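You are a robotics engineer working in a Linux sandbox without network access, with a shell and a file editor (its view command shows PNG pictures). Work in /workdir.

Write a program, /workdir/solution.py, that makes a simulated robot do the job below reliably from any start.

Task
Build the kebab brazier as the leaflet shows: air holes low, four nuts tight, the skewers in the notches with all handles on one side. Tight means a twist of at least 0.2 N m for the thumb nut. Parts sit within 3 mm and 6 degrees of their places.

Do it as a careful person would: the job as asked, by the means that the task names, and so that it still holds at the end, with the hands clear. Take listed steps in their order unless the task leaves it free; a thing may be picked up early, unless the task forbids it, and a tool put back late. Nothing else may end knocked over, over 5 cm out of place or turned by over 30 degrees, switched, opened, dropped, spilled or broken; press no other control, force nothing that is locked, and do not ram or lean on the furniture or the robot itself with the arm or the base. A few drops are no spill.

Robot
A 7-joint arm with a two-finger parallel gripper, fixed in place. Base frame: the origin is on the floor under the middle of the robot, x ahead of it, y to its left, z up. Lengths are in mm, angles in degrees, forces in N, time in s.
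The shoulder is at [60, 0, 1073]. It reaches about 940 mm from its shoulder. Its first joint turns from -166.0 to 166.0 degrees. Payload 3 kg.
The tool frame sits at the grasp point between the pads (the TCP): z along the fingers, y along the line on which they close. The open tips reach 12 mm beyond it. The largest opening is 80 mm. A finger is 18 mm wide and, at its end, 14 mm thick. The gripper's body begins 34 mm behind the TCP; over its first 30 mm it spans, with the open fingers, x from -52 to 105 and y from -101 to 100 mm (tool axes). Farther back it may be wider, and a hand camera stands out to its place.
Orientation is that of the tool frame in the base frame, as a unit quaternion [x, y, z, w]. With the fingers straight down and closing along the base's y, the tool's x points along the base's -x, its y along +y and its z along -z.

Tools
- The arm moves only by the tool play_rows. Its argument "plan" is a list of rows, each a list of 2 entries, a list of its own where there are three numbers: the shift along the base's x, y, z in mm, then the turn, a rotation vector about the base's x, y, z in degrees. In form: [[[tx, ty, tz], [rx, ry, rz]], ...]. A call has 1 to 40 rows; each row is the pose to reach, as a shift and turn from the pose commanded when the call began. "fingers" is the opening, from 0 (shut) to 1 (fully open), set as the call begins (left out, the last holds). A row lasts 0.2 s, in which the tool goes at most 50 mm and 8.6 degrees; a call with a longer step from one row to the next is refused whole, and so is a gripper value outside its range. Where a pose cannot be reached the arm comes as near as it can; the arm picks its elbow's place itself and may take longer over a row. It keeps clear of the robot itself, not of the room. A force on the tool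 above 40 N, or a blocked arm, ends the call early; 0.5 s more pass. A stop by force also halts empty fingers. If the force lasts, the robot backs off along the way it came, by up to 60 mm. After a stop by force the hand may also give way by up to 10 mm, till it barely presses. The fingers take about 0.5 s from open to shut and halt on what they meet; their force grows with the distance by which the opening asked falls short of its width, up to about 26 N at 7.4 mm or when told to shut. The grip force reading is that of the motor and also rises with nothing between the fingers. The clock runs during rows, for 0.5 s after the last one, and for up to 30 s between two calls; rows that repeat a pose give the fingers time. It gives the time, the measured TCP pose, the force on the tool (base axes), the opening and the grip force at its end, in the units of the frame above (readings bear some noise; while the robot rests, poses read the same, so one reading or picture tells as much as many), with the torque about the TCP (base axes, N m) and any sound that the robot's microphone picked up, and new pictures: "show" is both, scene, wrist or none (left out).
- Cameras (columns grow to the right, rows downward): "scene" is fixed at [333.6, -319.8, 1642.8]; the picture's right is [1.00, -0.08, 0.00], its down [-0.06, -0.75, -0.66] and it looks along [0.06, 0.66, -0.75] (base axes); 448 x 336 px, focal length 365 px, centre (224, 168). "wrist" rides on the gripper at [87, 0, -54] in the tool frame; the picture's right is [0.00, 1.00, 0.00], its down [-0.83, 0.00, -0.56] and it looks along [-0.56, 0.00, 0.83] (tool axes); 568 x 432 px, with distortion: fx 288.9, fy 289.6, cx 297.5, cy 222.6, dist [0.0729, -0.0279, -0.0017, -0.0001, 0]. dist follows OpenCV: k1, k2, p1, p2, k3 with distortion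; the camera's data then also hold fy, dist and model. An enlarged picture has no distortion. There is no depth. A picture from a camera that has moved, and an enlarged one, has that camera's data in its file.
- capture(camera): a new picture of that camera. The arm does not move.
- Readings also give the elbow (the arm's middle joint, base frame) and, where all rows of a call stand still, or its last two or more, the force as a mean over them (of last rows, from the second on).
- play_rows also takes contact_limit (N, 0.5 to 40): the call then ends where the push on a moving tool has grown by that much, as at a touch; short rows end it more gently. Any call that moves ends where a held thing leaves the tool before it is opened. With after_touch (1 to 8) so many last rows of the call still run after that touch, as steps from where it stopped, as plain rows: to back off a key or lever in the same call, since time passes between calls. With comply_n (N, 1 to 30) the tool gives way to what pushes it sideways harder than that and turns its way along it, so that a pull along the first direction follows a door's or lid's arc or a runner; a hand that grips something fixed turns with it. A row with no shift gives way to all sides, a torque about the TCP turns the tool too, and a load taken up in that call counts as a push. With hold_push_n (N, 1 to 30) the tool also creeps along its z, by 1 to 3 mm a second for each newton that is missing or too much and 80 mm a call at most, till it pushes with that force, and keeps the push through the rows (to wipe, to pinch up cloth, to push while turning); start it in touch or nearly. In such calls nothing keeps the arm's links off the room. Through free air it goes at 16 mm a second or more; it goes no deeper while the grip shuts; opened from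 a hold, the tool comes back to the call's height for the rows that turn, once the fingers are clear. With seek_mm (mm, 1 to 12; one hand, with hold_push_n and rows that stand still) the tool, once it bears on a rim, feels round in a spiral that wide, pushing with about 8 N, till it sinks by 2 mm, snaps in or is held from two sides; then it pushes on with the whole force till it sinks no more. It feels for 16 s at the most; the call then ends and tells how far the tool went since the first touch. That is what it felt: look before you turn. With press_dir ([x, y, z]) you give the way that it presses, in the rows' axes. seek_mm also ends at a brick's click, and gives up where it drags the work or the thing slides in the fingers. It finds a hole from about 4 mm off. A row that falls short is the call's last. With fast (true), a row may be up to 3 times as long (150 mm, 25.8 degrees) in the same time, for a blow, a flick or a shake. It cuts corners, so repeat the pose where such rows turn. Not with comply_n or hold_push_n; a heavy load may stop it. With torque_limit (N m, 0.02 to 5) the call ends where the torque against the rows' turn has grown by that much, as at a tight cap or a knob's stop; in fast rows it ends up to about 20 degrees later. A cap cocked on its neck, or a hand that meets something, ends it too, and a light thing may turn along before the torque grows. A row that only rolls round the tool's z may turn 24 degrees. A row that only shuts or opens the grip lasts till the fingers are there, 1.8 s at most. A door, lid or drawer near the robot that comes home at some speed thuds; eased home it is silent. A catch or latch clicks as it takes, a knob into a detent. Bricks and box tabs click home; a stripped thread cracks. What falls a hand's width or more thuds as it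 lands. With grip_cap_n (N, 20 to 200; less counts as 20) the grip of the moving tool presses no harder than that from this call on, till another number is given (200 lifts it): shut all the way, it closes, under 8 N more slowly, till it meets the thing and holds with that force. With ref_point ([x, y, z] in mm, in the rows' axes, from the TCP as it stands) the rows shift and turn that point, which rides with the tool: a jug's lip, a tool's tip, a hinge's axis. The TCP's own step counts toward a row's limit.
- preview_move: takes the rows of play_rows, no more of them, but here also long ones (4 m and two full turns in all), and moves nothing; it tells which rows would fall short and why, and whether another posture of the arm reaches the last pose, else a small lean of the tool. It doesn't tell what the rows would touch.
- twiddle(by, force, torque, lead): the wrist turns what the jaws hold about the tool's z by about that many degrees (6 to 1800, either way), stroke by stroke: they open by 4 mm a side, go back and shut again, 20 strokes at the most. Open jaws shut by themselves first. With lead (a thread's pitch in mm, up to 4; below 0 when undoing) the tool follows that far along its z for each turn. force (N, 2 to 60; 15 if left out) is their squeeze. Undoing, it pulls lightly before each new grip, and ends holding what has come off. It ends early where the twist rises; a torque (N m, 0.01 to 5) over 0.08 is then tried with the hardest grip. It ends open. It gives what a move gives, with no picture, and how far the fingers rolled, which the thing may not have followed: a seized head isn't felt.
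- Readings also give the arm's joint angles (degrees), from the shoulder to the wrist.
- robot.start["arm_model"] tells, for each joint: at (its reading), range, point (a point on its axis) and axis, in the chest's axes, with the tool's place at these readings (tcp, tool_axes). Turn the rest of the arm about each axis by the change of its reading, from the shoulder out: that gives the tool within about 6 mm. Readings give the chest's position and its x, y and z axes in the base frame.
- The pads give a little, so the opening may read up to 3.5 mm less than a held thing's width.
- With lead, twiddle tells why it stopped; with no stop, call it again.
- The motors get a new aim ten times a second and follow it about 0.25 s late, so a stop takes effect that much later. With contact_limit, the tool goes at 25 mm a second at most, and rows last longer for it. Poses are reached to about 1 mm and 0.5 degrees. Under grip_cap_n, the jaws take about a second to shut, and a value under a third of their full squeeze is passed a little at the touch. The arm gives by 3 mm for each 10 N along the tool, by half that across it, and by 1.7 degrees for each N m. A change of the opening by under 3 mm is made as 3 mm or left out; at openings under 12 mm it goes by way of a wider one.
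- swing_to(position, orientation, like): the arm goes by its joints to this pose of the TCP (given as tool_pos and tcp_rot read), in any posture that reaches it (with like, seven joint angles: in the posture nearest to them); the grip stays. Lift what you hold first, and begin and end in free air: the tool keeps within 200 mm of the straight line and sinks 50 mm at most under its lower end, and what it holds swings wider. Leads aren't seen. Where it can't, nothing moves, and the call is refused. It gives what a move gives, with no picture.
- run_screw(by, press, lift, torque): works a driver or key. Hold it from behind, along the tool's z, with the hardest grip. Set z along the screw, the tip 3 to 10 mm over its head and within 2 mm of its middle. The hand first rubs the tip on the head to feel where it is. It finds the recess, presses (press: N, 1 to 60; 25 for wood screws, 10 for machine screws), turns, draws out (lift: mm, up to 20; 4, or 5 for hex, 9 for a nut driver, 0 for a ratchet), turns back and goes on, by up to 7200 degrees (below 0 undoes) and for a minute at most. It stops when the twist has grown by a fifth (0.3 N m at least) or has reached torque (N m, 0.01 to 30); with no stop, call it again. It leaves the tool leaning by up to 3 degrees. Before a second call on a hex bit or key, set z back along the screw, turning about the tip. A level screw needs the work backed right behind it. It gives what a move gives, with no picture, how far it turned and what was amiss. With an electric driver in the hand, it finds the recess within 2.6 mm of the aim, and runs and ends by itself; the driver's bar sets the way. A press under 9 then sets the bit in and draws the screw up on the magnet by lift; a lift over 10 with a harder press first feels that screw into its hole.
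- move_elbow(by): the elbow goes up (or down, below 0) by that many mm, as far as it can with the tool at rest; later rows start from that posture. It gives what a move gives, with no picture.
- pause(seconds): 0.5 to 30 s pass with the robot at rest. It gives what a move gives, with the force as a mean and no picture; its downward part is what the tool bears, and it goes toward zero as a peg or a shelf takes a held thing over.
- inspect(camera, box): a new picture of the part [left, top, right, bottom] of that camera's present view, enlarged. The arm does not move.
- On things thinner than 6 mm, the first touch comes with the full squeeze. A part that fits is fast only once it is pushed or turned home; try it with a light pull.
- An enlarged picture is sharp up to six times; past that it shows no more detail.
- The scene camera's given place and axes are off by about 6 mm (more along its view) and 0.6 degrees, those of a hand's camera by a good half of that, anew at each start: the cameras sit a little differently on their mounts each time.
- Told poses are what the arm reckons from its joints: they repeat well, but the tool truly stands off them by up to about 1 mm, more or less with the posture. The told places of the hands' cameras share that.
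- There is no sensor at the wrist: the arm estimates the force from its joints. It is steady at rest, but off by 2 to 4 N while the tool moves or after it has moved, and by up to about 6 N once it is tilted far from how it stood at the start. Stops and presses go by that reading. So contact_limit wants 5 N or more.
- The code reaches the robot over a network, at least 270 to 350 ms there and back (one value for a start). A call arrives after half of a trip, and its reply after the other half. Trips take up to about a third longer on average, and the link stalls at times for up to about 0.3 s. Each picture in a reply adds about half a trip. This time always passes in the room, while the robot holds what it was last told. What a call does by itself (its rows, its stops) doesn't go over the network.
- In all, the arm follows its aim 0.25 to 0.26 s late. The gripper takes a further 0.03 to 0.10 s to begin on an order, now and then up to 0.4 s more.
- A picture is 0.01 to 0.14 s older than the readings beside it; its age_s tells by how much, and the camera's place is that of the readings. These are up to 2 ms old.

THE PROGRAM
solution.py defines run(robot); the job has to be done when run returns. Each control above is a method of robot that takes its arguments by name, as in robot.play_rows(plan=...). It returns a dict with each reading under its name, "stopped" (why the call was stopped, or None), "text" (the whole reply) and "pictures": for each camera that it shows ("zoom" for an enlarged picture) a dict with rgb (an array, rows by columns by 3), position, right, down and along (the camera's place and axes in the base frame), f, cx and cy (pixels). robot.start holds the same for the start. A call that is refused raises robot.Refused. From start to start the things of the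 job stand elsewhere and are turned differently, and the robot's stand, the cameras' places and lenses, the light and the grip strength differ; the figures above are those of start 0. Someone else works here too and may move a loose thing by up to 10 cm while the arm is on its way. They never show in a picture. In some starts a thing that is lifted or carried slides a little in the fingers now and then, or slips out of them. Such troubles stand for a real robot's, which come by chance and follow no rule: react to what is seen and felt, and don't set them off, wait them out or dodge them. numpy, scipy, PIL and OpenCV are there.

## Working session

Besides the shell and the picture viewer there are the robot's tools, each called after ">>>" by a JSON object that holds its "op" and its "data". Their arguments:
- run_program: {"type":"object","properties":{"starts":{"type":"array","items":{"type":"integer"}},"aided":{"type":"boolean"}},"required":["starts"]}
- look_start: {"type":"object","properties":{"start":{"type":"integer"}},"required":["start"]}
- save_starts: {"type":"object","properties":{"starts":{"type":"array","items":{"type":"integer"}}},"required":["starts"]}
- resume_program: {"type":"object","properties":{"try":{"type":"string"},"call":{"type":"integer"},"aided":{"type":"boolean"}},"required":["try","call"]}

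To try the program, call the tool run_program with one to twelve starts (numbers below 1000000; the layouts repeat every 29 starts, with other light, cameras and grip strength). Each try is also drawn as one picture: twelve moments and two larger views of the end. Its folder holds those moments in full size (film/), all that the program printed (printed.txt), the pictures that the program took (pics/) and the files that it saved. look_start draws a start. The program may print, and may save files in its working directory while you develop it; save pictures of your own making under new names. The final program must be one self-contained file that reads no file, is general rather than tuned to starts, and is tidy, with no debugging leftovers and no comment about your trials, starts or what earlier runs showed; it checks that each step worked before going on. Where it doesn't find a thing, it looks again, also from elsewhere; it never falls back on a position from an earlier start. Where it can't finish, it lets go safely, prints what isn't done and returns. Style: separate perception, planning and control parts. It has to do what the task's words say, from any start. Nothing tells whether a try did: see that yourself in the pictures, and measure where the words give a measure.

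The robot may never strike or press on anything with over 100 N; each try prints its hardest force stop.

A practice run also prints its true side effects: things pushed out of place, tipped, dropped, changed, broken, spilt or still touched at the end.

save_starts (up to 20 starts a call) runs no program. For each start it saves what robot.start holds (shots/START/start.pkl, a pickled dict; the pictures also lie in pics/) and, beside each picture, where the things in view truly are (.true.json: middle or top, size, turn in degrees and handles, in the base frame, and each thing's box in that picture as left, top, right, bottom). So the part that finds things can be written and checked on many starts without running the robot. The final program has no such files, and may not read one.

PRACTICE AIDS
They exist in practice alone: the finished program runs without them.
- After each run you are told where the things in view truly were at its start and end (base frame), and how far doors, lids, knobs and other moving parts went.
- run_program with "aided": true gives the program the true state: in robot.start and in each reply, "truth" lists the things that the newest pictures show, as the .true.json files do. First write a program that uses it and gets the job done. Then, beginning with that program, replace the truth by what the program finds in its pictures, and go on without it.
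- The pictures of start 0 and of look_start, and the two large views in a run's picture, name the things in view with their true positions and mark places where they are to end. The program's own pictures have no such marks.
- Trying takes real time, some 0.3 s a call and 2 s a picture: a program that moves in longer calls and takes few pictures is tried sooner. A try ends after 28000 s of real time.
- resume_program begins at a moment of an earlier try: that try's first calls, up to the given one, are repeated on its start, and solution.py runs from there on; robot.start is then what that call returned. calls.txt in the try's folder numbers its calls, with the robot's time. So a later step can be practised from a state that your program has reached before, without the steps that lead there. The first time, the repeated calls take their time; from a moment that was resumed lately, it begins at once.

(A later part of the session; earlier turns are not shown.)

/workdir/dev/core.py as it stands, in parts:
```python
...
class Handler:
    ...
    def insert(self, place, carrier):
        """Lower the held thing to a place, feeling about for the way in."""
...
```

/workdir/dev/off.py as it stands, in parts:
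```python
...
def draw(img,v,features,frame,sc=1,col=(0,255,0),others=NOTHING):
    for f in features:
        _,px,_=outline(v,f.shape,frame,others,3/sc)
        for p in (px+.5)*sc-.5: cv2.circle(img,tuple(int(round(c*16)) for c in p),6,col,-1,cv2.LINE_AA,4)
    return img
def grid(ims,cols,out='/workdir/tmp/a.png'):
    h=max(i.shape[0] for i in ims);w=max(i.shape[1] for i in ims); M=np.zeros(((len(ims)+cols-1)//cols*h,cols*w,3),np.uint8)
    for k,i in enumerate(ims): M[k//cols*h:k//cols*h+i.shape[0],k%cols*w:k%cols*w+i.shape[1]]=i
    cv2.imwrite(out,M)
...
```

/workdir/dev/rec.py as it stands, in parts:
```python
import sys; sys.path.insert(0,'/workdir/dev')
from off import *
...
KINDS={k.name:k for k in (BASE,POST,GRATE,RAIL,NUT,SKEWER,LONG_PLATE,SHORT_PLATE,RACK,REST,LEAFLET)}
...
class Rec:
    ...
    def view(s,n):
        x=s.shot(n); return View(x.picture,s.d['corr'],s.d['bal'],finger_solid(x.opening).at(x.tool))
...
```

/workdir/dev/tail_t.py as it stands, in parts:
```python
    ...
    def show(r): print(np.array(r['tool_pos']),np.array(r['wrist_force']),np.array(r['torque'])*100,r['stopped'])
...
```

>>> {"op": "run_program", "data": {"starts": [62,77,73,76,71,67,87,88,89,90], "aided": true}}

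```text
start 62: the program ran to its end; ended at 1232 s after 693 calls; force stops 0; side effects: none; picture: runs/040_start62/film.png
truly, at the start (base frame, mm): corner post middle [493.0, 163.0, 771.0], turned -16.0 degrees; corner post middle [317.0, 389.0, 771.0], turned 57.0 degrees; corner post middle [406.0, 327.0, 771.0], turned 2.0 degrees; corner post middle [545.0, 532.0, 771.0], turned -85.0 degrees; long plate middle [352.0, 668.0, 775.0], turned -60.0 degrees; short plate middle [284.0, 702.0, 775.0], turned -60.0 degrees; notched rail middle [110.0, 457.0, 749.0], turned 134.0 degrees; long plate middle [389.0, 688.0, 775.0], turned -60.0 degrees; short plate middle [348.0, 591.0, 775.0], turned -60.0 degrees; notched rail middle [158.0, 497.0, 749.0], turned -53.0 degrees; coal grate middle [205.0, 578.0, 766.0], turned 136.0 degrees; short skewer middle [682.0, 280.0, 764.0], turned -30.0 degrees; short skewer middle [720.0, 258.0, 764.0], turned -30.0 degrees; short skewer middle [812.0, 58.0, 746.0], turned -47.0 degrees; short skewer middle [733.0, 145.0, 760.0], turned -47.0 degrees; short skewer middle [834.0, 191.0, 764.0], turned -30.0 degrees
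truly, at the end (base frame, mm): corner post middle [564.0, 261.0, 789.0], turned -135.0 degrees; corner post middle [403.0, 425.0, 789.0], turned 45.0 degrees; corner post middle [643.0, 339.0, 789.0], turned -45.0 degrees; corner post middle [481.0, 502.0, 789.0], turned -46.0 degrees; long plate middle [484.0, 343.0, 788.0], turned -46.0 degrees; short plate middle [442.0, 464.0, 788.0], turned -135.0 degrees; notched rail middle [483.0, 344.0, 829.0], turned 135.0 degrees; long plate middle [561.0, 420.0, 788.0], turned -45.0 degrees; short plate middle [604.0, 300.0, 788.0], turned -135.0 degrees; notched rail middle [561.0, 420.0, 829.0], turned -45.0 degrees; coal grate middle [524.0, 384.0, 784.0], turned 135.0 degrees; short skewer middle [506.0, 365.0, 829.0], turned -45.0 degrees; short skewer middle [453.0, 420.0, 829.0], turned -46.0 degrees; short skewer middle [560.0, 311.0, 829.0], turned -135.0 degrees; short skewer middle [480.0, 393.0, 829.0], turned -46.0 degrees; short skewer middle [533.0, 339.0, 829.0], turned -45.0 degrees

start 77: the program ran to its end; ended at 1042 s after 586 calls; force stops 0; side effects: none; picture: runs/040_start77/film.png
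truly, at the start (base frame, mm): corner post middle [402.0, 411.0, 771.0], turned -27.0 degrees; corner post middle [456.0, 288.0, 771.0], turned 173.0 degrees; corner post middle [781.0, 355.0, 771.0], turned -75.0 degrees; corner post middle [471.0, 349.0, 771.0], turned -28.0 degrees; long plate middle [420.0, 666.0, 775.0], turned -58.0 degrees; short plate middle [350.0, 698.0, 775.0], turned -58.0 degrees; notched rail middle [175.0, 487.0, 749.0], turned -44.0 degrees; long plate middle [455.0, 689.0, 775.0], turned -58.0 degrees; short plate middle [418.0, 590.0, 775.0], turned -58.0 degrees; notched rail middle [250.0, 485.0, 749.0], turned -41.0 degrees; coal grate middle [298.0, 575.0, 766.0], turned -53.0 degrees; short skewer middle [733.0, 221.0, 764.0], turned -45.0 degrees; short skewer middle [764.0, 190.0, 764.0], turned -45.0 degrees; short skewer middle [837.0, 184.0, 764.0], turned 135.0 degrees; short skewer middle [826.0, 128.0, 764.0], turned -45.0 degrees; short skewer middle [850.0, 25.0, 746.0], turned -50.0 degrees
truly, at the end (base frame, mm): corner post middle [472.0, 424.0, 789.0], turned -135.0 degrees; corner post middle [550.0, 501.0, 789.0], turned -136.0 degrees; corner post middle [713.0, 339.0, 789.0], turned 135.0 degrees; corner post middle [635.0, 261.0, 789.0], turned -45.0 degrees; long plate middle [554.0, 342.0, 788.0], turned -45.0 degrees; short plate middle [512.0, 463.0, 788.0], turned -135.0 degrees; notched rail middle [554.0, 342.0, 829.0], turned -45.0 degrees; long plate middle [631.0, 420.0, 788.0], turned -45.0 degrees; short plate middle [674.0, 300.0, 788.0], turned -135.0 degrees; notched rail middle [632.0, 420.0, 829.0], turned -45.0 degrees; coal grate middle [593.0, 381.0, 784.0], turned -45.0 degrees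; short skewer middle [547.0, 390.0, 829.0], turned -45.0 degrees; short skewer middle [523.0, 418.0, 829.0], turned -45.0 degrees; short skewer middle [629.0, 311.0, 829.0], turned -45.0 degrees; short skewer middle [577.0, 365.0, 829.0], turned -45.0 degrees; short skewer middle [604.0, 339.0, 829.0], turned -45.0 degrees

start 73: the program ran to its end; ended at 1145 s after 640 calls; force stops 0; side effects: none; picture: runs/040_start73/film.png
truly, at the start (base frame, mm): corner post middle [666.0, 585.0, 771.0], turned 39.0 degrees; corner post middle [652.0, 539.0, 771.0], turned 25.0 degrees; corner post middle [504.0, 367.0, 771.0], turned 0.0 degrees; corner post middle [495.0, 281.0, 771.0], turned 128.0 degrees; long plate middle [409.0, 735.0, 775.0], turned -22.0 degrees; short plate middle [334.0, 720.0, 775.0], turned -22.0 degrees; notched rail middle [180.0, 546.0, 749.0], turned -37.0 degrees; long plate middle [425.0, 774.0, 775.0], turned -22.0 degrees; short plate middle [452.0, 672.0, 775.0], turned -22.0 degrees; notched rail middle [229.0, 577.0, 749.0], turned -44.0 degrees; coal grate middle [253.0, 663.0, 766.0], turned -44.0 degrees; short skewer middle [678.0, 354.0, 764.0], turned -42.0 degrees; short skewer middle [711.0, 325.0, 764.0], turned -42.0 degrees; short skewer middle [744.0, 296.0, 764.0], turned -42.0 degrees; short skewer middle [777.0, 266.0, 764.0], turned -42.0 degrees; short skewer middle [856.0, 99.0, 746.0], turned -67.0 degrees
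truly, at the end (base frame, mm): corner post middle [678.0, 445.0, 789.0], turned 134.0 degrees; corner post middle [437.0, 529.0, 789.0], turned -135.0 degrees; corner post middle [515.0, 608.0, 789.0], turned 45.0 degrees; corner post middle [600.0, 367.0, 789.0], turned 135.0 degrees; long plate middle [518.0, 449.0, 788.0], turned 135.0 degrees; short plate middle [476.0, 570.0, 788.0], turned -135.0 degrees; notched rail middle [519.0, 448.0, 829.0], turned -45.0 degrees; long plate middle [595.0, 527.0, 788.0], turned 135.0 degrees; short plate middle [640.0, 406.0, 788.0], turned 46.0 degrees; notched rail middle [597.0, 526.0, 829.0], turned -45.0 degrees; coal grate middle [558.0, 488.0, 784.0], turned -45.0 degrees; short skewer middle [541.0, 471.0, 829.0], turned -45.0 degrees; short skewer middle [569.0, 445.0, 829.0], turned -45.0 degrees; short skewer middle [487.0, 524.0, 829.0], turned -45.0 degrees; short skewer middle [515.0, 498.0, 829.0], turned -45.0 degrees; short skewer middle [595.0, 417.0, 829.0], turned -45.0 degrees

start 76: the program ran to its end; ended at 1505 s after 777 calls; force stops 0; side effects: none; picture: runs/040_start76/film.png
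truly, at the start (base frame, mm): corner post middle [475.0, 769.0, 771.0], turned 8.0 degrees; corner post middle [620.0, 626.0, 771.0], turned 62.0 degrees; corner post middle [421.0, 583.0, 771.0], turned -104.0 degrees; corner post middle [505.0, 266.0, 771.0], turned 51.0 degrees; long plate middle [361.0, 746.0, 775.0], turned -45.0 degrees; short plate middle [286.0, 762.0, 775.0], turned -45.0 degrees; notched rail middle [168.0, 545.0, 749.0], turned -46.0 degrees; long plate middle [391.0, 775.0, 775.0], turned -45.0 degrees; short plate middle [376.0, 671.0, 775.0], turned -45.0 degrees; notched rail middle [214.0, 608.0, 749.0], turned -45.0 degrees; coal grate middle [275.0, 648.0, 766.0], turned -44.0 degrees; short skewer middle [706.0, 373.0, 764.0], turned -56.0 degrees; short skewer middle [730.0, 337.0, 764.0], turned -56.0 degrees; short skewer middle [755.0, 300.0, 764.0], turned -56.0 degrees; short skewer middle [780.0, 264.0, 764.0], turned -56.0 degrees; short skewer middle [803.0, 130.0, 746.0], turned -86.0 degrees
truly, at the end (base frame, mm): corner post middle [514.0, 607.0, 789.0], turned -45.0 degrees; corner post middle [677.0, 444.0, 789.0], turned 135.0 degrees; corner post middle [437.0, 529.0, 789.0], turned 48.0 degrees; corner post middle [600.0, 366.0, 789.0], turned 44.0 degrees; long plate middle [519.0, 448.0, 788.0], turned -45.0 degrees; short plate middle [476.0, 569.0, 788.0], turned -135.0 degrees; notched rail middle [518.0, 448.0, 829.0], turned -45.0 degrees; long plate middle [596.0, 525.0, 788.0], turned -45.0 degrees; short plate middle [639.0, 406.0, 788.0], turned -135.0 degrees; notched rail middle [596.0, 524.0, 829.0], turned -45.0 degrees; coal grate middle [558.0, 487.0, 784.0], turned -45.0 degrees;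 short skewer middle [541.0, 470.0, 829.0], turned -45.0 degrees; short skewer middle [594.0, 417.0, 829.0], turned -45.0 degrees; short skewer middle [514.0, 498.0, 829.0], turned -45.0 degrees; short skewer middle [487.0, 524.0, 829.0], turned -45.0 degrees; short skewer middle [568.0, 444.0, 829.0], turned -45.0 degrees

start 71: the program ran to its end; ended at 2517 s after 1201 calls; force stops 2, the hardest at 62 N; side effects: none; picture: runs/040_start71/film.png
truly, at the start (base frame, mm): corner post middle [347.0, 424.0, 771.0], turned -71.0 degrees; corner post middle [522.0, 368.0, 771.0], turned 55.0 degrees; corner post middle [410.0, 486.0, 771.0], turned -42.0 degrees; corner post middle [356.0, 521.0, 771.0], turned 4.0 degrees; long plate middle [409.0, 716.0, 775.0], turned -45.0 degrees; short plate middle [334.0, 732.0, 775.0], turned -45.0 degrees; notched rail middle [139.0, 574.0, 749.0], turned -44.0 degrees; long plate middle [439.0, 745.0, 775.0], turned -45.0 degrees; short plate middle [424.0, 641.0, 775.0], turned -45.0 degrees; notched rail middle [186.0, 630.0, 749.0], turned -48.0 degrees; coal grate middle [280.0, 650.0, 766.0], turned -44.0 degrees; short skewer middle [701.0, 362.0, 764.0], turned -47.0 degrees; short skewer middle [891.0, 146.0, 746.0], turned -50.0 degrees; short skewer middle [761.0, 298.0, 764.0], turned -47.0 degrees; short skewer middle [791.0, 265.0, 764.0], turned -47.0 degrees; short skewer middle [829.0, 156.0, 746.0], turned 134.0 degrees
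truly, at the end (base frame, mm): corner post middle [437.0, 529.0, 789.0], turned 45.0 degrees; corner post middle [677.0, 443.0, 789.0], turned 137.0 degrees; corner post middle [600.0, 366.0, 789.0], turned 45.0 degrees; corner post middle [514.0, 607.0, 789.0], turned -48.0 degrees; long plate middle [518.0, 448.0, 788.0], turned -45.0 degrees; short plate middle [337.0, 734.0, 775.0], turned -46.0 degrees; notched rail middle [139.0, 574.0, 749.0], turned -44.0 degrees; long plate middle [390.0, 754.0, 852.0], turned 44.0 degrees; short plate middle [361.0, 761.0, 790.0], turned 134.0 degrees; notched rail middle [186.0, 630.0, 749.0], turned -48.0 degrees; coal grate middle [280.0, 650.0, 766.0], turned -44.0 degrees; short skewer middle [701.0, 362.0, 764.0], turned -47.0 degrees; short skewer middle [891.0, 146.0, 746.0], turned -50.0 degrees; short skewer middle [761.0, 298.0, 764.0], turned -47.0 degrees; short skewer middle [791.0, 265.0, 764.0], turned -47.0 degrees; short skewer middle [829.0, 156.0, 746.0], turned 134.0 degrees
Not done: the fingers did not close on the long plate.
1 long plate(s) not in place
2 short plate(s) not in place
1 grate(s) not in place
2 rail(s) not in place
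4 nut(s) not in place
5 skewer(s) not in place

start 67: the program ran to its end; ended at 1085 s after 595 calls; force stops 0; side effects: none; picture: runs/040_start67/film.png
truly, at the start (base frame, mm): corner post middle [453.0, 311.0, 771.0], turned 141.0 degrees; corner post middle [604.0, 196.0, 771.0], turned -16.0 degrees; corner post middle [194.0, 417.0, 771.0], turned 29.0 degrees; corner post middle [454.0, 238.0, 771.0], turned 54.0 degrees; long plate middle [419.0, 681.0, 775.0], turned -37.0 degrees; short plate middle [342.0, 686.0, 775.0], turned -37.0 degrees; notched rail middle [220.0, 454.0, 749.0], turned -46.0 degrees; long plate middle [444.0, 715.0, 775.0], turned -37.0 degrees; short plate middle [445.0, 609.0, 775.0], turned -37.0 degrees; notched rail middle [243.0, 527.0, 749.0], turned -38.0 degrees; coal grate middle [321.0, 583.0, 766.0], turned -47.0 degrees; short skewer middle [739.0, 236.0, 764.0], turned -44.0 degrees; short skewer middle [770.0, 206.0, 764.0], turned -44.0 degrees; short skewer middle [802.0, 175.0, 764.0], turned -44.0 degrees; short skewer middle [834.0, 144.0, 764.0], turned -44.0 degrees; short skewer middle [909.0, 83.0, 746.0], turned 139.0 degrees
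truly, at the end (base frame, mm): corner post middle [549.0, 501.0, 789.0], turned -137.0 degrees; corner post middle [712.0, 338.0, 789.0], turned 44.0 degrees; corner post middle [472.0, 423.0, 789.0], turned -133.0 degrees; corner post middle [634.0, 261.0, 789.0], turned 135.0 degrees; long plate middle [552.0, 342.0, 788.0], turned -45.0 degrees; short plate middle [509.0, 462.0, 788.0], turned 45.0 degrees; notched rail middle [554.0, 342.0, 829.0], turned -45.0 degrees; long plate middle [630.0, 419.0, 788.0], turned -45.0 degrees; short plate middle [674.0, 300.0, 788.0], turned -135.0 degrees; notched rail middle [632.0, 418.0, 829.0], turned -45.0 degrees; coal grate middle [592.0, 381.0, 784.0], turned -45.0 degrees; short skewer middle [603.0, 338.0, 829.0], turned -45.0 degrees; short skewer middle [523.0, 418.0, 829.0], turned -45.0 degrees; short skewer middle [549.0, 391.0, 829.0], turned -45.0 degrees; short skewer middle [577.0, 365.0, 829.0], turned -45.0 degrees; short skewer middle [629.0, 309.0, 829.0], turned -45.0 degrees

start 87: the program ran to its end; ended at 901 s after 522 calls; force stops 0; side effects: none; picture: runs/040_start87/film.png
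truly, at the start (base frame, mm): corner post middle [287.0, 336.0, 771.0], turned -158.0 degrees; corner post middle [423.0, 654.0, 771.0], turned -127.0 degrees; corner post middle [183.0, 349.0, 771.0], turned -143.0 degrees; corner post middle [464.0, 529.0, 771.0], turned 22.0 degrees; long plate middle [212.0, 778.0, 775.0], turned -50.0 degrees; short plate middle [138.0, 800.0, 775.0], turned -50.0 degrees; notched rail middle [4.0, 521.0, 749.0], turned -48.0 degrees; long plate middle [244.0, 805.0, 775.0], turned -50.0 degrees; short plate middle [221.0, 702.0, 775.0], turned -50.0 degrees; notched rail middle [51.0, 549.0, 749.0], turned -47.0 degrees; coal grate middle [103.0, 623.0, 766.0], turned -36.0 degrees; short skewer middle [498.0, 275.0, 764.0], turned -46.0 degrees; short skewer middle [696.0, 111.0, 746.0], turned -28.0 degrees; short skewer middle [592.0, 257.0, 764.0], turned -47.0 degrees; short skewer middle [623.0, 226.0, 764.0], turned -47.0 degrees; short skewer middle [653.0, 194.0, 764.0], turned -47.0 degrees
truly, at the end (base frame, mm): corner post middle [423.0, 331.0, 789.0], turned -135.0 degrees; corner post middle [338.0, 572.0, 789.0], turned 135.0 degrees; corner post middle [260.0, 494.0, 789.0], turned -135.0 degrees; corner post middle [501.0, 409.0, 789.0], turned 45.0 degrees; long plate middle [341.0, 412.0, 788.0], turned -45.0 degrees; short plate middle [298.0, 533.0, 788.0], turned 45.0 degrees; notched rail middle [341.0, 413.0, 829.0], turned -45.0 degrees; long plate middle [419.0, 491.0, 788.0], turned -45.0 degrees; short plate middle [462.0, 371.0, 788.0], turned -135.0 degrees; notched rail middle [420.0, 489.0, 829.0], turned -45.0 degrees; coal grate middle [380.0, 451.0, 784.0], turned -45.0 degrees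; short skewer middle [311.0, 489.0, 829.0], turned -45.0 degrees; short skewer middle [418.0, 382.0, 829.0], turned -45.0 degrees; short skewer middle [338.0, 463.0, 829.0], turned -45.0 degrees; short skewer middle [364.0, 435.0, 829.0], turned -45.0 degrees; short skewer middle [392.0, 409.0, 829.0], turned -45.0 degrees

start 88: the program ran to its end; ended at 1197 s after 705 calls; force stops 0; side effects: none; picture: runs/040_start88/film.png
truly, at the start (base frame, mm): corner post middle [562.0, 615.0, 771.0], turned -60.0 degrees; corner post middle [580.0, 106.0, 771.0], turned 66.0 degrees; corner post middle [512.0, 313.0, 771.0], turned -76.0 degrees; corner post middle [300.0, 449.0, 771.0], turned 48.0 degrees; long plate middle [394.0, 706.0, 775.0], turned -37.0 degrees; short plate middle [317.0, 710.0, 775.0], turned -37.0 degrees; notched rail middle [166.0, 485.0, 749.0], turned -47.0 degrees; long plate middle [419.0, 739.0, 775.0], turned -37.0 degrees; short plate middle [420.0, 634.0, 775.0], turned -37.0 degrees; notched rail middle [165.0, 557.0, 749.0], turned -46.0 degrees; coal grate middle [279.0, 588.0, 766.0], turned -52.0 degrees; short skewer middle [701.0, 279.0, 766.0], turned -37.0 degrees; short skewer middle [772.0, 278.0, 764.0], turned -36.0 degrees; short skewer middle [808.0, 252.0, 764.0], turned -36.0 degrees; short skewer middle [887.0, 101.0, 746.0], turned -56.0 degrees; short skewer middle [879.0, 200.0, 764.0], turned -36.0 degrees
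truly, at the end (base frame, mm): corner post middle [515.0, 537.0, 789.0], turned 135.0 degrees; corner post middle [600.0, 295.0, 789.0], turned 45.0 degrees; corner post middle [678.0, 374.0, 789.0], turned -135.0 degrees; corner post middle [437.0, 459.0, 789.0], turned -44.0 degrees; long plate middle [519.0, 378.0, 788.0], turned -45.0 degrees; short plate middle [476.0, 498.0, 788.0], turned -135.0 degrees; notched rail middle [597.0, 455.0, 829.0], turned -45.0 degrees; long plate middle [596.0, 455.0, 788.0], turned -46.0 degrees; short plate middle [639.0, 335.0, 788.0], turned -135.0 degrees; notched rail middle [518.0, 377.0, 829.0], turned -45.0 degrees; coal grate middle [558.0, 417.0, 784.0], turned -45.0 degrees; short skewer middle [541.0, 399.0, 829.0], turned -45.0 degrees; short skewer middle [488.0, 453.0, 829.0], turned -45.0 degrees; short skewer middle [515.0, 426.0, 829.0], turned -46.0 degrees; short skewer middle [595.0, 345.0, 829.0], turned -45.0 degrees; short skewer middle [568.0, 372.0, 829.0], turned -45.0 degrees

start 89: the program ran to its end; ended at 1211 s after 668 calls; force stops 0; side effects: none; picture: runs/040_start89/film.png
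truly, at the start (base frame, mm): corner post middle [446.0, 274.0, 771.0], turned -31.0 degrees; corner post middle [420.0, 316.0, 771.0], turned 107.0 degrees; corner post middle [413.0, 217.0, 771.0], turned -41.0 degrees; corner post middle [339.0, 395.0, 771.0], turned 25.0 degrees; long plate middle [339.0, 664.0, 775.0], turned -43.0 degrees; short plate middle [264.0, 677.0, 775.0], turned -43.0 degrees; notched rail middle [128.0, 460.0, 749.0], turned -53.0 degrees; long plate middle [368.0, 694.0, 775.0], turned -43.0 degrees; short plate middle [357.0, 589.0, 775.0], turned -43.0 degrees; notched rail middle [177.0, 498.0, 749.0], turned -45.0 degrees; coal grate middle [275.0, 541.0, 766.0], turned -52.0 degrees; short skewer middle [793.0, -17.0, 746.0], turned 126.0 degrees; short skewer middle [671.0, 216.0, 746.0], turned -19.0 degrees; short skewer middle [793.0, 204.0, 764.0], turned -50.0 degrees; short skewer middle [821.0, 170.0, 764.0], turned -50.0 degrees; short skewer middle [849.0, 136.0, 764.0], turned -50.0 degrees
truly, at the end (base frame, mm): corner post middle [475.0, 499.0, 789.0], turned 47.0 degrees; corner post middle [641.0, 340.0, 789.0], turned 136.0 degrees; corner post middle [564.0, 260.0, 789.0], turned 46.0 degrees; corner post middle [398.0, 419.0, 789.0], turned -135.0 degrees; long plate middle [482.0, 339.0, 788.0], turned -44.0 degrees; short plate middle [436.0, 458.0, 788.0], turned 46.0 degrees; notched rail middle [481.0, 339.0, 829.0], turned -44.0 degrees; long plate middle [558.0, 420.0, 788.0], turned -44.0 degrees; short plate middle [603.0, 300.0, 788.0], turned -134.0 degrees; notched rail middle [558.0, 420.0, 829.0], turned -44.0 degrees; coal grate middle [521.0, 380.0, 784.0], turned -44.0 degrees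; short skewer middle [559.0, 310.0, 829.0], turned -44.0 degrees; short skewer middle [450.0, 416.0, 829.0], turned -44.0 degrees; short skewer middle [477.0, 390.0, 829.0], turned -44.0 degrees; short skewer middle [504.0, 363.0, 829.0], turned -44.0 degrees; short skewer middle [532.0, 337.0, 829.0], turned -44.0 degrees
Not done: the finished brazier does not look right.
2 skewer(s) not in place

start 90: the program ran to its end; ended at 866 s after 475 calls; force stops 0; side effects: none; picture: runs/040_start90/film.png
truly, at the start (base frame, mm): corner post middle [105.0, 503.0, 771.0], turned 134.0 degrees; corner post middle [385.0, 354.0, 771.0], turned 38.0 degrees; corner post middle [531.0, 156.0, 771.0], turned -106.0 degrees; corner post middle [393.0, 430.0, 771.0], turned 93.0 degrees; long plate middle [359.0, 748.0, 775.0], turned -53.0 degrees; short plate middle [287.0, 773.0, 775.0], turned -53.0 degrees; notched rail middle [123.0, 553.0, 749.0], turned -42.0 degrees; long plate middle [392.0, 774.0, 775.0], turned -53.0 degrees; short plate middle [364.0, 672.0, 775.0], turned -53.0 degrees; notched rail middle [222.0, 529.0, 749.0], turned -49.0 degrees; coal grate middle [300.0, 612.0, 766.0], turned 131.0 degrees; short skewer middle [792.0, 83.0, 746.0], turned 124.0 degrees; short skewer middle [613.0, 294.0, 746.0], turned -34.0 degrees; short skewer middle [770.0, 316.0, 764.0], turned -53.0 degrees; short skewer middle [756.0, 198.0, 764.0], turned -45.0 degrees; short skewer middle [787.0, 167.0, 764.0], turned -45.0 degrees
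truly, at the end (base frame, mm): corner post middle [401.0, 494.0, 789.0], turned 45.0 degrees; corner post middle [479.0, 572.0, 789.0], turned 44.0 degrees; corner post middle [565.0, 331.0, 789.0], turned -45.0 degrees; corner post middle [643.0, 409.0, 789.0], turned 134.0 degrees; long plate middle [483.0, 413.0, 788.0], turned -45.0 degrees; short plate middle [440.0, 533.0, 788.0], turned 45.0 degrees; notched rail middle [483.0, 412.0, 829.0], turned -45.0 degrees; long plate middle [560.0, 491.0, 788.0], turned -44.0 degrees; short plate middle [605.0, 370.0, 788.0], turned -135.0 degrees; notched rail middle [562.0, 490.0, 829.0], turned -45.0 degrees; coal grate middle [523.0, 452.0, 784.0], turned 135.0 degrees; short skewer middle [559.0, 381.0, 829.0], turned -45.0 degrees; short skewer middle [453.0, 490.0, 829.0], turned -45.0 degrees; short skewer middle [479.0, 462.0, 829.0], turned -45.0 degrees; short skewer middle [507.0, 436.0, 829.0], turned -45.0 degrees; short skewer middle [533.0, 408.0, 829.0], turned -45.0 degrees
```

```bash
cd /workdir; for s in 62 77 73 76 67 87 88 89 90; do echo == $s; grep "SETBACK\|FOUND\|LOST\|STOP\|SOUND\|PLAN.* \(turn\|tow\|park\)\|FINAL" runs/040_start$s/out.txt | grep -v "it sank" | cut -c1-165; done
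```

```text
== 62
  60 PLAN #39 park skewer [184.  42.  24.] -> [ 237. -146.    6.] w16 x-105 p-21 r0>p-19 r0 t1 cost 22 open 26.0 29.0
 440 SETBACK #231 the grate is not where it was [array([-363.,  -88.,   26.])]
 464   FOUND grate [-309.  -75.   26.] tilt 0 None ERR [ 1.  -0.3 -0. ] yaw 0.2 tilt 0/0
 590   STOP play_rows stopped in row 10: the held thing left the tool; the commanded pose is now the measured one [238.4 434.9 792.7]
 590 SETBACK #306 the rail slipped out [array([-238., -165.,   41.])]
 612   FOUND rail [-271. -168.    9.] tilt 0 None ERR [1.  0.2 0.5] yaw 0.3 tilt 0/0
 781 PLAN #412 park nut [-19. 144.   0.] -> [-212. -140.    0.] w26 x0 p13 r0>p13 r0 t0 cost 3 open 46.0 39.0
 998   STOP play_rows stopped in row 4: the held thing left the tool; the commanded pose is now the measured one [692.4  41.5 811.2]
 998 SETBACK #539 the skewer slipped out [array([365., -51.,  62.])]
1021   FOUND skewer [387. -42.   6.] tilt 2 None ERR [-0.2  0.7 -0.5] yaw -177.6 tilt 2/125
== 77
  58 PLAN #39 park nut [-115.  111.    0.] -> [-208. -104.    0.] w26 x0 p0 r0>p0 r0 t0 cost 0 open 46.0 39.0
 654   STOP play_rows stopped in row 3: the held thing left the tool; the commanded pose is now the measured one [465.4 283.  820.1]
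 654 SETBACK #361 the nut slipped out [array([ -20., -159.,   67.])]
 674   FOUND nut [ -16. -208.   25.] tilt 169 None 
 674 PLAN #375 turn nut [ -17. -206.   38.] -> [-301. -163.   20.] w26 x0 p-24 r0>p37 r0 t108 cost 38 open 46.0 39.0
 689 SETBACK #380 the nut is not where it was [array([ -16., -207.,   25.])]
 711   FOUND nut [ -16. -208.   25.] tilt 169 None 
 711 PLAN #394 turn nut [ -17. -206.   38.] -> [-301. -163.   20.] w26 x0 p-25 r2>p37 r0 t108 cost 38 open 46.0 39.0
 726 SETBACK #399 the nut is not where it was [array([ -16., -206.,   25.])]
 748   FOUND nut [ -16. -209.   13.] tilt 0 None 
 862   STOP play_rows stopped in row 12: the held thing left the tool; the commanded pose is now the measured one [502.6 311.3 890. ]
 862 SETBACK #483 the skewer slipped out [array([-13., -23., 144.])]
 884   FOUND skewer [ 71. -41. 103.] tilt 3 None ERR [-0.4 -0.2  2.2] yaw 0.1 tilt 3/2
== 73
 242 PLAN #124 tow long plate [-279.   66.    5.] -> [-264.   30.    5.] w3 x0 p0 r5>p0 r5 t4 cost 34 open 23.0 16.0
 288   FOUND grate [-338. -102.   26.] tilt 0 None ERR [-0.6  0.4 -0.4] yaw -0.0 tilt 0/0
 580   STOP play_rows stopped in row 4: the held thing left the tool; the commanded pose is now the measured one [179.3 547.8 782.4]
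 580 SETBACK #297 the rail slipped out [array([-310., -223.,   31.])]
 603   FOUND rail [-310. -223.    9.] tilt 0 None ERR [-0.3  0.8  0.1] yaw -0.3 tilt 0/0
 736   STOP play_rows stopped in row 11: the held thing left the tool; the commanded pose is now the measured one [427.3 473.3 866.6]
 736 SETBACK #390 the nut slipped out [array([ -82., -102.,  113.])]
 757   FOUND nut [ -72. -115.   13.] tilt 0 None ERR [ -89.7 -149.5  -92.9] yaw -3.6 tilt 0/0
 757 PLAN #404 park nut [ -72. -115.    0.] -> [-192. -160.    0.] w26 x0 p-21 r0>p-21 r0 t0 cost 4 open 46.0 39.0
== 76
  58 PLAN #39 park skewer [185.  25.  24.] -> [-258. -197.    6.] w16 x-70 p21 r0>p23 r0 t1 cost 19 open 26.0 25.0
 119 PLAN #57 tow long plate [-322.   44.    5.] -> [-322.   34.    5.] w3 x0 p-13 r0>p-13 r0 t0 cost 30 open 18.0 16.0
 494 SETBACK #234 the long plate does not go in [array([-0., -0., 50.]), array([-323.,   31.,   35.])]
 516   FOUND grate [-312.  -92.   26.] tilt 0 None ERR [-3.8 -5.6 -1.4] yaw 0.5 tilt 0/0
 553   FOUND long plate [-321.   35.   35.] tilt 0 rack ERR [-0.1 -0.7 -0.9] yaw 0.4 tilt 0/0
 998 PLAN #488 park nut [ 107. -122.    0.] -> [-224. -112.    0.] w26 x0 p-13 r0>p-13 r0 t0 cost 3 open 46.0 39.0
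1289   FOUND nut [-115.   52.  105.] tilt 0 base 
1316   FOUND nut [-115.  -56.  105.] tilt 0 base 
1344   FOUND nut [115.  54. 106.] tilt 0 base 
1370   FOUND nut [115. -55. 106.] tilt 0 base 
1370   FOUND skewer [ 76. -23.  89.] tilt 0 base ERR [ 0.1 -0.8 -0.9] yaw 0.1 tilt 0/0
== 67
 653 PLAN #349 park nut [-82. 170.   0.] -> [-192. -172.    0.] w26 x0 p13 r0>p13 r0 t0 cost 3 open 46.0 39.0
 922   FOUND nut [115.  56. 105.] tilt 0 base 
 922   FOUND skewer [ 76. -23.  89.] tilt 0 base ERR [-0.2  0.7 -0.2] yaw -0.2 tilt 0/0
 950   FOUND nut [115. -55. 105.] tilt 0 base 
 950   FOUND skewer [ -0. -24.  89.] tilt 0 base ERR [-1.1 -0.8 -0.2] yaw -0.3 tilt 0/0
 977   FOUND nut [-115.  -55.  105.] tilt 0 base 
 977   FOUND skewer [-76. -23.  89.] tilt 0 base ERR [-0.8 -0.  -0.2] yaw -0.3 tilt 0/0
1004   FOUND nut [-115.   55.  105.] tilt 0 base 
== 87
 429   STOP play_rows stopped in row 3: the held thing left the tool; the commanded pose is now the measured one [105.6 563.  859.5]
 429 SETBACK #238 the rail slipped out [array([-272., -115.,  108.])]
 451   FOUND rail [-288. -143.    9.] tilt 0 None ERR [-0.   0.2  0.4] yaw 0.2 tilt 0/0
 520   STOP play_rows stopped in row 7: the held thing left the tool; the commanded pose is now the measured one [127.9 517.8 793. ]
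 520 SETBACK #291 the rail slipped out [array([-225., -131.,   41.])]
 542   FOUND rail [-256. -133.    9.] tilt 0 None ERR [-0.   0.2  0.4] yaw -0.3 tilt 0/0
== 88
 405 SETBACK #216 the long plate does not go in [array([-320.,   88.,   10.])]
 433   FOUND long plate [-326.   87.   50.] tilt 0 None ERR [-1.1  0.4  0.2] yaw -0.0 tilt 0/0
 464   FOUND long plate [-326.   87.   50.] tilt 0 None ERR [-1.2  0.4  0.2] yaw 0.0 tilt 0/0
== 89
 460 PLAN #236 park nut [-22. 125.   0.] -> [ 377. -144.    0.] w26 x0 p13 r0>p13 r0 t0 cost 3 open 46.0 39.0
 565 SETBACK #290 the rail seems to have been moved [array([-336., -215.,    9.])]
 589   FOUND rail [-286. -222.    9.] tilt 0 None ERR [1.2 0.7 0.3] yaw -0.1 tilt 0/0
 776 PLAN #398 park nut [ 121. -119.    0.] -> [ 377. -144.    0.] w26 x0 p-13 r0>p-13 r0 t0 cost 3 open 46.0 39.0
== 90
```

```bash
cd /workdir; awk '/PLAN.*seat long/{c++} c>=2' runs/040_start71/out.txt | grep -v "chk\|seek" | cut -c1-170 | head -90
```

```text
 326 PLAN #169 seat long plate [-266.   99.    5.] -> [ 0. 55. 18.] w3 x36 p-6 r4>p-6 r0 t0 cost 14 open 23.0 16.0
 331   rack #172 611/694 [-0.5  0.1 -0.1]
 331   see #172 long plate 253/272 [-0.7  0.  -0.2 -0.1] ERR [-0.1 -0.7 -0.3] yaw -0.2 tilt 0/0
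 334   rack #174 656/752 [-0.5  0.3 -0.2]
 334   see #174 long plate 292/332 [-0.2 -0.1  0.  -0. ] ERR [-0.3 -0.6 -0.3] yaw -0.2 tilt 0/0
 340   grasped 2.3
 350   base #182 14/38 [-0.6  1.   0. ]
 350   see #182 post 46/63 [-0.3 -0.3  0.   0.2] ERR [-0.4 -0.5 -0.3] yaw 0.1 tilt 0/0
 350   see #182 post 21/21 [ 0.3 -0.8  0.   2.2] ERR [-0.2 -1.4 -0.3] yaw 2.1 tilt 0/0
 352   held #184 227/235 [ 0.   0.1  0.6 -0.1 -0.2 -0.1] ERR [-0.1 -0.6 -0.8] yaw 0.1 tilt 0/0
 357   lower 6 gap -3.1 F [-0.1  0.2 -2. ] o 2.3 
 357   held #187 194/200 [-0.7 -0.9 -4.5  0.8 -3.7  0.7] ERR [-0.4  1.9  6.5] yaw -0.6 tilt 4/0
 361   held #190 240/252 [ 1.   0.9  4.3 -0.7  3.6 -0.7] ERR [-0.5 -0.3 -0.1] yaw -0.1 tilt 4/4
 367   lower 6 gap -2.6 F [ 0.1  0.3 -1.3] o 2.3 
 367   held #193 195/200 [-0.7 -0.8 -4.4  0.8 -3.6  0.6] ERR [-0.   2.5  6.8] yaw -0.5 tilt 3/1
 371   held #196 256/256 [ 1.1 -1.1  4.6 -0.5  4.   1. ] ERR [ 2.8  1.1 -0.8] yaw -2.1 tilt 4/4
 376   lower 6 gap 3.9 F [-0.4  0.  -2.3] o 2.3 stopped in row 7: the force on
 376   held #199 207/210 [-0.2  0.3 -2.3  0.2 -2.  -0.3] ERR [1.1 2.3 2.3] yaw -1.8 tilt 2/0
 379   lower 6 gap 56.0 F [ 1.  -1.   0.2] o 2.3 stopped in row 4: the force on
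 381   lower 11 gap 46.6 F [-0.1 -0.4 -2.6] o 2.3 stopped in row 5: the force on
 384   held #204 248/253 [ 0.5  1.6  2.4 -0.6 -2.6 -1.2] ERR [-0.3 -0.3 -0.8] yaw 0.1 tilt 3/3
 389   lower 6 gap -3.1 F [-0.2  0.9 -0.7] o 2.3 
 389   held #207 195/200 [-0.3 -0.4 -3.9  0.9 -3.2  0.2] ERR [-0.5  0.9  4.6] yaw -0.2 tilt 3/0
 393   held #210 253/256 [ 0.4  0.3  3.9 -0.7  3.2 -0.2] ERR [ 0.2  0.1 -1.6] yaw 0.1 tilt 3/3
 399   lower 6 gap -3.3 F [-0.3 -1.2 -1.8] o 2.3 
 399   held #213 193/204 [-0.3 -0.2 -4.6  0.8 -3.7  0.2] ERR [-0.6  1.9  5.3] yaw -0.1 tilt 4/0
 403   held #216 258/262 [ 0.6  0.4  4.5 -0.9  3.7 -0.2] ERR [ 0.  -0.2 -1. ] yaw 0.2 tilt 4/4
 409   lower 6 gap 2.4 F [-2.   0.4 -0.1] o 2.3 stopped in row 7: the force on
 409   held #219 192/201 [-0.2 -0.3 -4.6  0.9 -3.8  0.2] ERR [-0.7  1.3  6. ] yaw 0.1 tilt 4/0
 419   rack #224 612/641 [-0.7 -0.9 -0.3]
 422   held #226 258/261 [ 2.3  0.7 -3.7 -0.5  2.5 -0.1] ERR [ 1.3 -2.5  8. ] yaw 0.0 tilt 4/4
 430   lower 6 gap 19.2 F [-1.4 -1.1 -0.7] o 2.3 
 434   held #231 238/240 [-0.   0.   0.1  0.   0.1  0. ] ERR [ 1.1 -2.6  7.3] yaw -0.5 tilt 6/5
 442   lower 6 gap 19.2 F [-0.8  0.  -1.7] o 2.3 
 446   held #236 233/236 [ 0.1  0.   0.8 -0.1  2.7  0. ] ERR [ 1.4 -1.6  8.4] yaw 0.2 tilt 5/4
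 454   lower 6 gap 26.4 F [-0.4  1.2 -1. ] o 2.3 stopped in row 17: the force o
 457   held #241 238/240 [ 0.6  0.6 -2.  -0.1 -0.  -0.3] ERR [ 1.1 -3.8  9.8] yaw 0.5 tilt 4/3
 465   lower 6 gap 25.2 F [-1.3 -0.5 -1.2] o 2.3 stopped in row 14: the force o
 468   held #246 233/235 [-0.3 -0.5  1.8  0.1  1.4  0.2] ERR [ 1.1 -2.7  8.8] yaw 0.2 tilt 2/2
 476   lower 6 gap 23.0 F [ 0.  -0.1 -1.1] o 2.3 stopped in row 15: the force o
 479   held #251 233/235 [ 0.1  0.  -0.1 -0.   0.7 -0.1] ERR [ 1.9 -2.1  9. ] yaw 0.2 tilt 0/2
 487   lower 6 gap 22.8 F [-0.6 -0.4 -0.7] o 2.3 stopped in row 14: the force o
 490   held #256 89/240 [ 0.2 -0.6  0.5 -0.6 -0.2 -0.5] ERR [ 1.4 -2.1  7.5] yaw 0.8 tilt 0/2
 497   lower 6 gap 22.7 F [-0.3 -0.1 -1.4] o 2.3 stopped in row 14: the force o
 500   held #261 52/270 [ 0.8 -0.6  5.8 -0.3 -1.8 -0.4] ERR [ 1.1 -1.9  4.4] yaw 0.8 tilt 0/2
 508   lower 6 gap 22.4 F [-0.9  0.1 -1.8] o 2.3 stopped in row 14: the force o
 510 SETBACK #264 the long plate does not go in [array([-266.,   57.,   10.])]
 516   lower 8 gap 24.5 F [-0.2 -0.8 -0.4] o 2.3 stopped in row 15: the force o
 540 REVIEW #280 rack
 540   base #280 218/252 [-0.3  0.4 -0. ]
 540   rack #280 1026/2526 [-0.4 -1.9 -0.4]
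 540   rack #280 761/3493 [ 0.8  1.4 -0. ]
 540   FOUND long plate [-267.   58.   21.] tilt 90 None ERR [-0.1 -1.1 -0.7] yaw 0.3 tilt 90/90
 570 REVIEW #292 long plate
 570   base #292 230/258 [ 0.1 -0.   0. ]
 570   rack #292 1711/3158 [-0.1  0.1  0. ]
 570   FOUND long plate [-267.   58.   21.] tilt 90 None ERR [-0.1 -1.1 -0.7] yaw 0.3 tilt 90/90
 570 PLAN #292 turn short plate [-330.   14.    5.] -> [-327.   14.    5.] w3 x0 p0 r0>p0 r0 t0 cost 1 open 23.0 16.0
 584   rack #295 409/511 [-0.6 -0.6 -0.1]
 584   see #295 short plate 124/136 [-0.3 -0.   0.3 -0. ] ERR [ 0.  -1.2 -0.3] yaw -0.5 tilt 0/0
 586   rack #297 556/668 [ 0.  -0.1  0. ]
 586   see #297 short plate 150/184 [ 0.2  0.  -0.4 -0. ] ERR [ 0.3 -1.2 -0.3] yaw -0.6 tilt 1/0
 593   grasped 2.3
 599   rack #305 436/492 [-0.  -0.4 -0.1]
 601   held #307 224/224 [-0.4 -0.   1.5 -0.1  0.7  0. ] ERR [ 0.6 -0.3 -2.3] yaw 0.3 tilt 1/0
 610   lower 6 gap -1.3 F [-0.9  0.5  2.5] o 2.3 
 634 REVIEW #324 short plate
 634   rack #324 1658/2316 [-0.5 -0.1 -0. ]
 634   FOUND short plate [-327.   14.   35.] tilt 1 rack ERR [ 0.5 -0.4 -0.3] yaw 0.5 tilt 1/0
 634 PLAN #324 turn short plate [-203.   13.    5.] -> [-206.   13.    5.] w3 x0 p0 r0>p0 r0 t0 cost 1 open 23.0 16.0
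 645   rack #327 507/625 [ 0.8 -0.3  0. ]
 645   see #327 short plate 138/138 [ 0.2  0.  -0.1 -0.1] ERR [-0.3 -1.2 -0.3] yaw -0.5 tilt 1/0
 647   rack #329 586/662 [ 0.7  0.4 -0. ]
 647   see #329 short plate 184/184 [ 0.2  0.1 -0.4  0.1] ERR [-0.  -1.2 -0.3] yaw -0.4 tilt 1/0
 654   grasped 2.3
 660   rack #337 508/562 [ 0.6 -0.2  0.1]
 662   held #339 224/224 [ 0.2 -0.1  0.6 -0.2  0.1  0.1] ERR [ 0.5 -1.  -0.2] yaw -0.4 tilt 0/0
 670   lower 6 gap -0.5 F [0.  0.4 4.2] o 2.3 
 695 REVIEW #356 short plate
 695   base #356 241/306 [ 0.1 -0.1 -0. ]
 695   rack #356 1703/2249 [0.8 0.2 0. ]
 695   FOUND short plate [-205.   15.   35.] tilt 5 rack ERR [-0.2 -1.1 -0.4] yaw -0.5 tilt 5/4
 695 PLAN #356 turn short plate [-205.   13.    5.] -> [-205.   13.    5.] w3 x0 p0 r4>p0 r0 t0 cost 1 open 23.0 16.0
 711   rack #359 515/620 [-0.  -0.2 -0. ]
 711   see #359 short plate 114/136 [-0.1  0.   0.1  0.1] ERR [-0.3 -1.  -0.4] yaw -0.3 tilt 5/4
 714   rack #361 461/685 [ 0.   0.1 -0.2]
 714   see #361 short plate 166/184 [ 0.3  0.  -0.3 -0.1] ERR [-0.  -1.1 -0.4] yaw -0.4 tilt 5/4
 720   grasped 2.3
 726   rack #369 517/559 [-0.1 -0.3  0.1]
 728   held #371 221/221 [-0.1 -0.1  0.6 -0.1  0.3  0. ] ERR [-0.4 -0.3 -1.3] yaw -0.4 tilt 0/0
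```

```bash
cd /workdir; cat > tmp/h1.py <<'EOF'
import sys; sys.path.insert(0,'/workdir/dev')
from rec import *
ims=[]
for a in sys.argv[1:]:
    run,ns=a.split(':'); R=Rec(run)
    for n in map(int,ns.split(',')):
        e=[e for e in R.events if e['n']==n and e['what']=='held'][0]; v=R.view(n); k=KINDS[e['kind']]; s=800/v.size[0]; im=show(v,s)
        draw(im,v,k.details,e['guess'],s,(0,255,0)); draw(im,v,k.details,e['fit'][0],s,(0,0,255)); cv2.putText(im,run[-2:]+' %d'%n,(5,20),0,.7,(0,255,255),2); ims.append(im)
grid(ims,2)
EOF
python3 tmp/h1.py 040_start71:184,187,193,207; awk '/PLAN.*seat long/{c++} c>=1' runs/040_start76/out.txt | grep -v "chk\|seek" | cut -c1-150 | grep "PLAN\|held\|lower\|post\|base" | head -48
```

```text
 368 PLAN #166 seat long plate [-323.   31.    5.] -> [  0. -55.  18.] w3 x27 p0 r0>p0 r0 t0 cost 0 open 23.0 16.0
 396   base #179 77/152 [-1.3 -0.8 -0.1]
 396   see #179 post 41/85 [1.1 3.9 0.  0.9] ERR [-0.7  0.  -0.9] yaw 0.8 tilt 0/0
 396   see #179 post 16/22 [-3.9  0.1  0.  -0.2] ERR [ 0.6  0.2 -0.9] yaw -0.3 tilt 0/0
 398   held #181 252/252 [ 0.   0.1  0.3  0.1 -0.  -0. ] ERR [-0.1 -0.4 -0.8] yaw -0.4 tilt 0/0
 403   lower 6 gap 6.3 F [ 0.3 -1.8 -1.3] o 2.3 stopped in row 7: the force on
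 403   held #184 247/247 [ 0.1  0.1  0.2 -0.1  0.6  0. ] ERR [-0.4 -0.9 -1. ] yaw -0.4 tilt 1/1
 407   lower 6 gap 61.0 F [ 1.3 -0.2  0. ] o 2.3 stopped in row 3: the force on
 408   lower 11 gap 60.6 F [ 1.7 -1.1 -0.9] o 2.3 stopped in row 4: the force on
 411   held #189 244/244 [-0.2 -0.  -0.2  0.1  0.1 -0. ] ERR [ 0.1  0.1 -1. ] yaw -0.4 tilt 0/0
 417   lower 6 gap 4.1 F [-0.4  1.   1.1] o 2.3 stopped in row 7: the force on
 417   held #192 246/246 [-0.1 -0.2 -0.2  0.1 -0.1  0.1] ERR [-0.8 -0.4 -0.6] yaw -0.4 tilt 0/0
 420   lower 6 gap 59.3 F [-0.8  1.4 -0.8] o 2.3 stopped in row 3: the force on
 422   lower 11 gap 58.2 F [1.3 0.  0.1] o 2.3 stopped in row 4: the force on
 424   held #197 249/249 [-0.   0.2  0.1 -0.1  2.9 -0.1] ERR [ 0.   0.2 -1.2] yaw -0.5 tilt 3/3
 430   lower 6 gap 5.7 F [-0.1 -1.   0.1] o 2.3 stopped in row 7: the force on
 430   held #200 226/227 [ 0.1  0.1  0.1 -0.   1.9 -0. ] ERR [-0.1 -0.5 -1. ] yaw 0.4 tilt 2/2
 433   lower 6 gap 59.7 F [ 0.6 -2.  -0.7] o 2.3 stopped in row 3: the force on
 436   lower 11 gap 44.6 F [-0.7 -0.3 -1.4] o 2.3 stopped in row 5: the force on
 438   held #205 223/312 [ 3.6 -0.8 -0.5  0.4  4.5  0.5] ERR [-0.4  1.   2.5] yaw -0.9 tilt 4/15
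 444   lower 6 gap -1.9 F [ 3.9 -2.7  0. ] o 2.3 
 444   held #208 194/194 [-4.   0.   0.8 -0.2 10.5  0.1] ERR [ 0.8  0.6 -0.7] yaw -0.5 tilt 10/10
 449   held #211 251/259 [ 0.2  0.5  0.5 -0.1  0.4 -0.3] ERR [-0.1  0.4 -0.9] yaw -0.0 tilt 0/0
 454   lower 6 gap 3.0 F [ 0.5 -1.1 -0.6] o 2.3 stopped in row 7: the force on
 454   held #214 255/258 [-0.1 -0.1 -0.2  0.  -0.2  0. ] ERR [ 0.2  0.5 -1.4] yaw -0.6 tilt 1/1
 457   lower 6 gap 57.7 F [ 0.4  0.6 -1.6] o 2.3 stopped in row 3: the force on
 459   lower 11 gap 57.5 F [1.4 1.1 1.5] o 2.3 stopped in row 4: the force on
 461   held #219 252/258 [ 0.3  0.3  0.6 -0.1  0.4 -0.1] ERR [-0.3  0.1 -2.1] yaw -0.5 tilt 1/0
 467   lower 6 gap 4.4 F [ 1.7 -0.4 -0.7] o 2.3 stopped in row 7: the force on
 467   held #222 195/200 [-0.4 -0.  -0.7  0.1  2.3 -0. ] ERR [ 0.4 -0.4 -1. ] yaw -0.5 tilt 3/3
 469   lower 6 gap 56.9 F [-0.8  0.2 -0.5] o 2.3 stopped in row 3: the force on
 472   lower 11 gap 38.5 F [-0.3 -0.5  1.4] o 2.3 stopped in row 6: the force on
 483   held #231 208/208 [ 2.2  0.   3.9  0.1 16.4 -0. ] ERR [ 1.2 -1.1 -5.9] yaw 0.3 tilt 16/15
 492   lower 6 gap -3.6 F [-0.2  0.1 -0.9] o 2.3 
 516 REVIEW #248 base
 516   base #248 468/592 [-0.6 -3.8  0.2]
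 553   base #260 37/45 [ 0.4 -0.1 -0. ]
 553 PLAN #260 seat long plate [-321.   35.    5.] -> [  0. -55.  18.] w3 x27 p-6 r0>p-6 r0 t0 cost 2 open 18.0 16.0
 589   base #273 135/135 [-0.6 -0.5 -0.1]
 589   see #273 post 23/25 [ 0.8 -0.1  0.  -1.7] ERR [ 0.8  0.7 -0.9] yaw -4.6 tilt 0/0
 589   see #273 post 34/50 [-0.   0.5  0.  -1.5] ERR [-0.2  0.5 -0.9] yaw -0.4 tilt 0/0
 591   held #275 248/248 [-0.1  0.1  0.2  0.3  0.2  0. ] ERR [-0.2  0.1 -0.8] yaw -0.4 tilt 0/0
 597   lower 6 gap -3.0 F [ 1.1 -1.2 -0.7] o 2.3 
 597   held #278 237/238 [-0.1 -0.  -0.2  0.  -0.2 -0. ] ERR [-0.2  0.2 -0.6] yaw -0.4 tilt 0/0
 602   lower 6 gap 0.2 F [ 0.7 -0.8  0.3] o 2.3 stopped in row 11: the force o
 606 PLAN #282 seat long plate [-322.   78.    5.] -> [-0. 55. 18.] w3 x27 p-6 r4>p-6 r0 t0 cost 12 open 23.0 16.0
 628   base #295 57/80 [-0.5 -0.4  0.4]
 628   see #295 post 31/39 [ 0.6 -0.4  0.   0.2] ERR [-0.3 -0.3 -0.9] yaw 0.3 tilt 0/0
```

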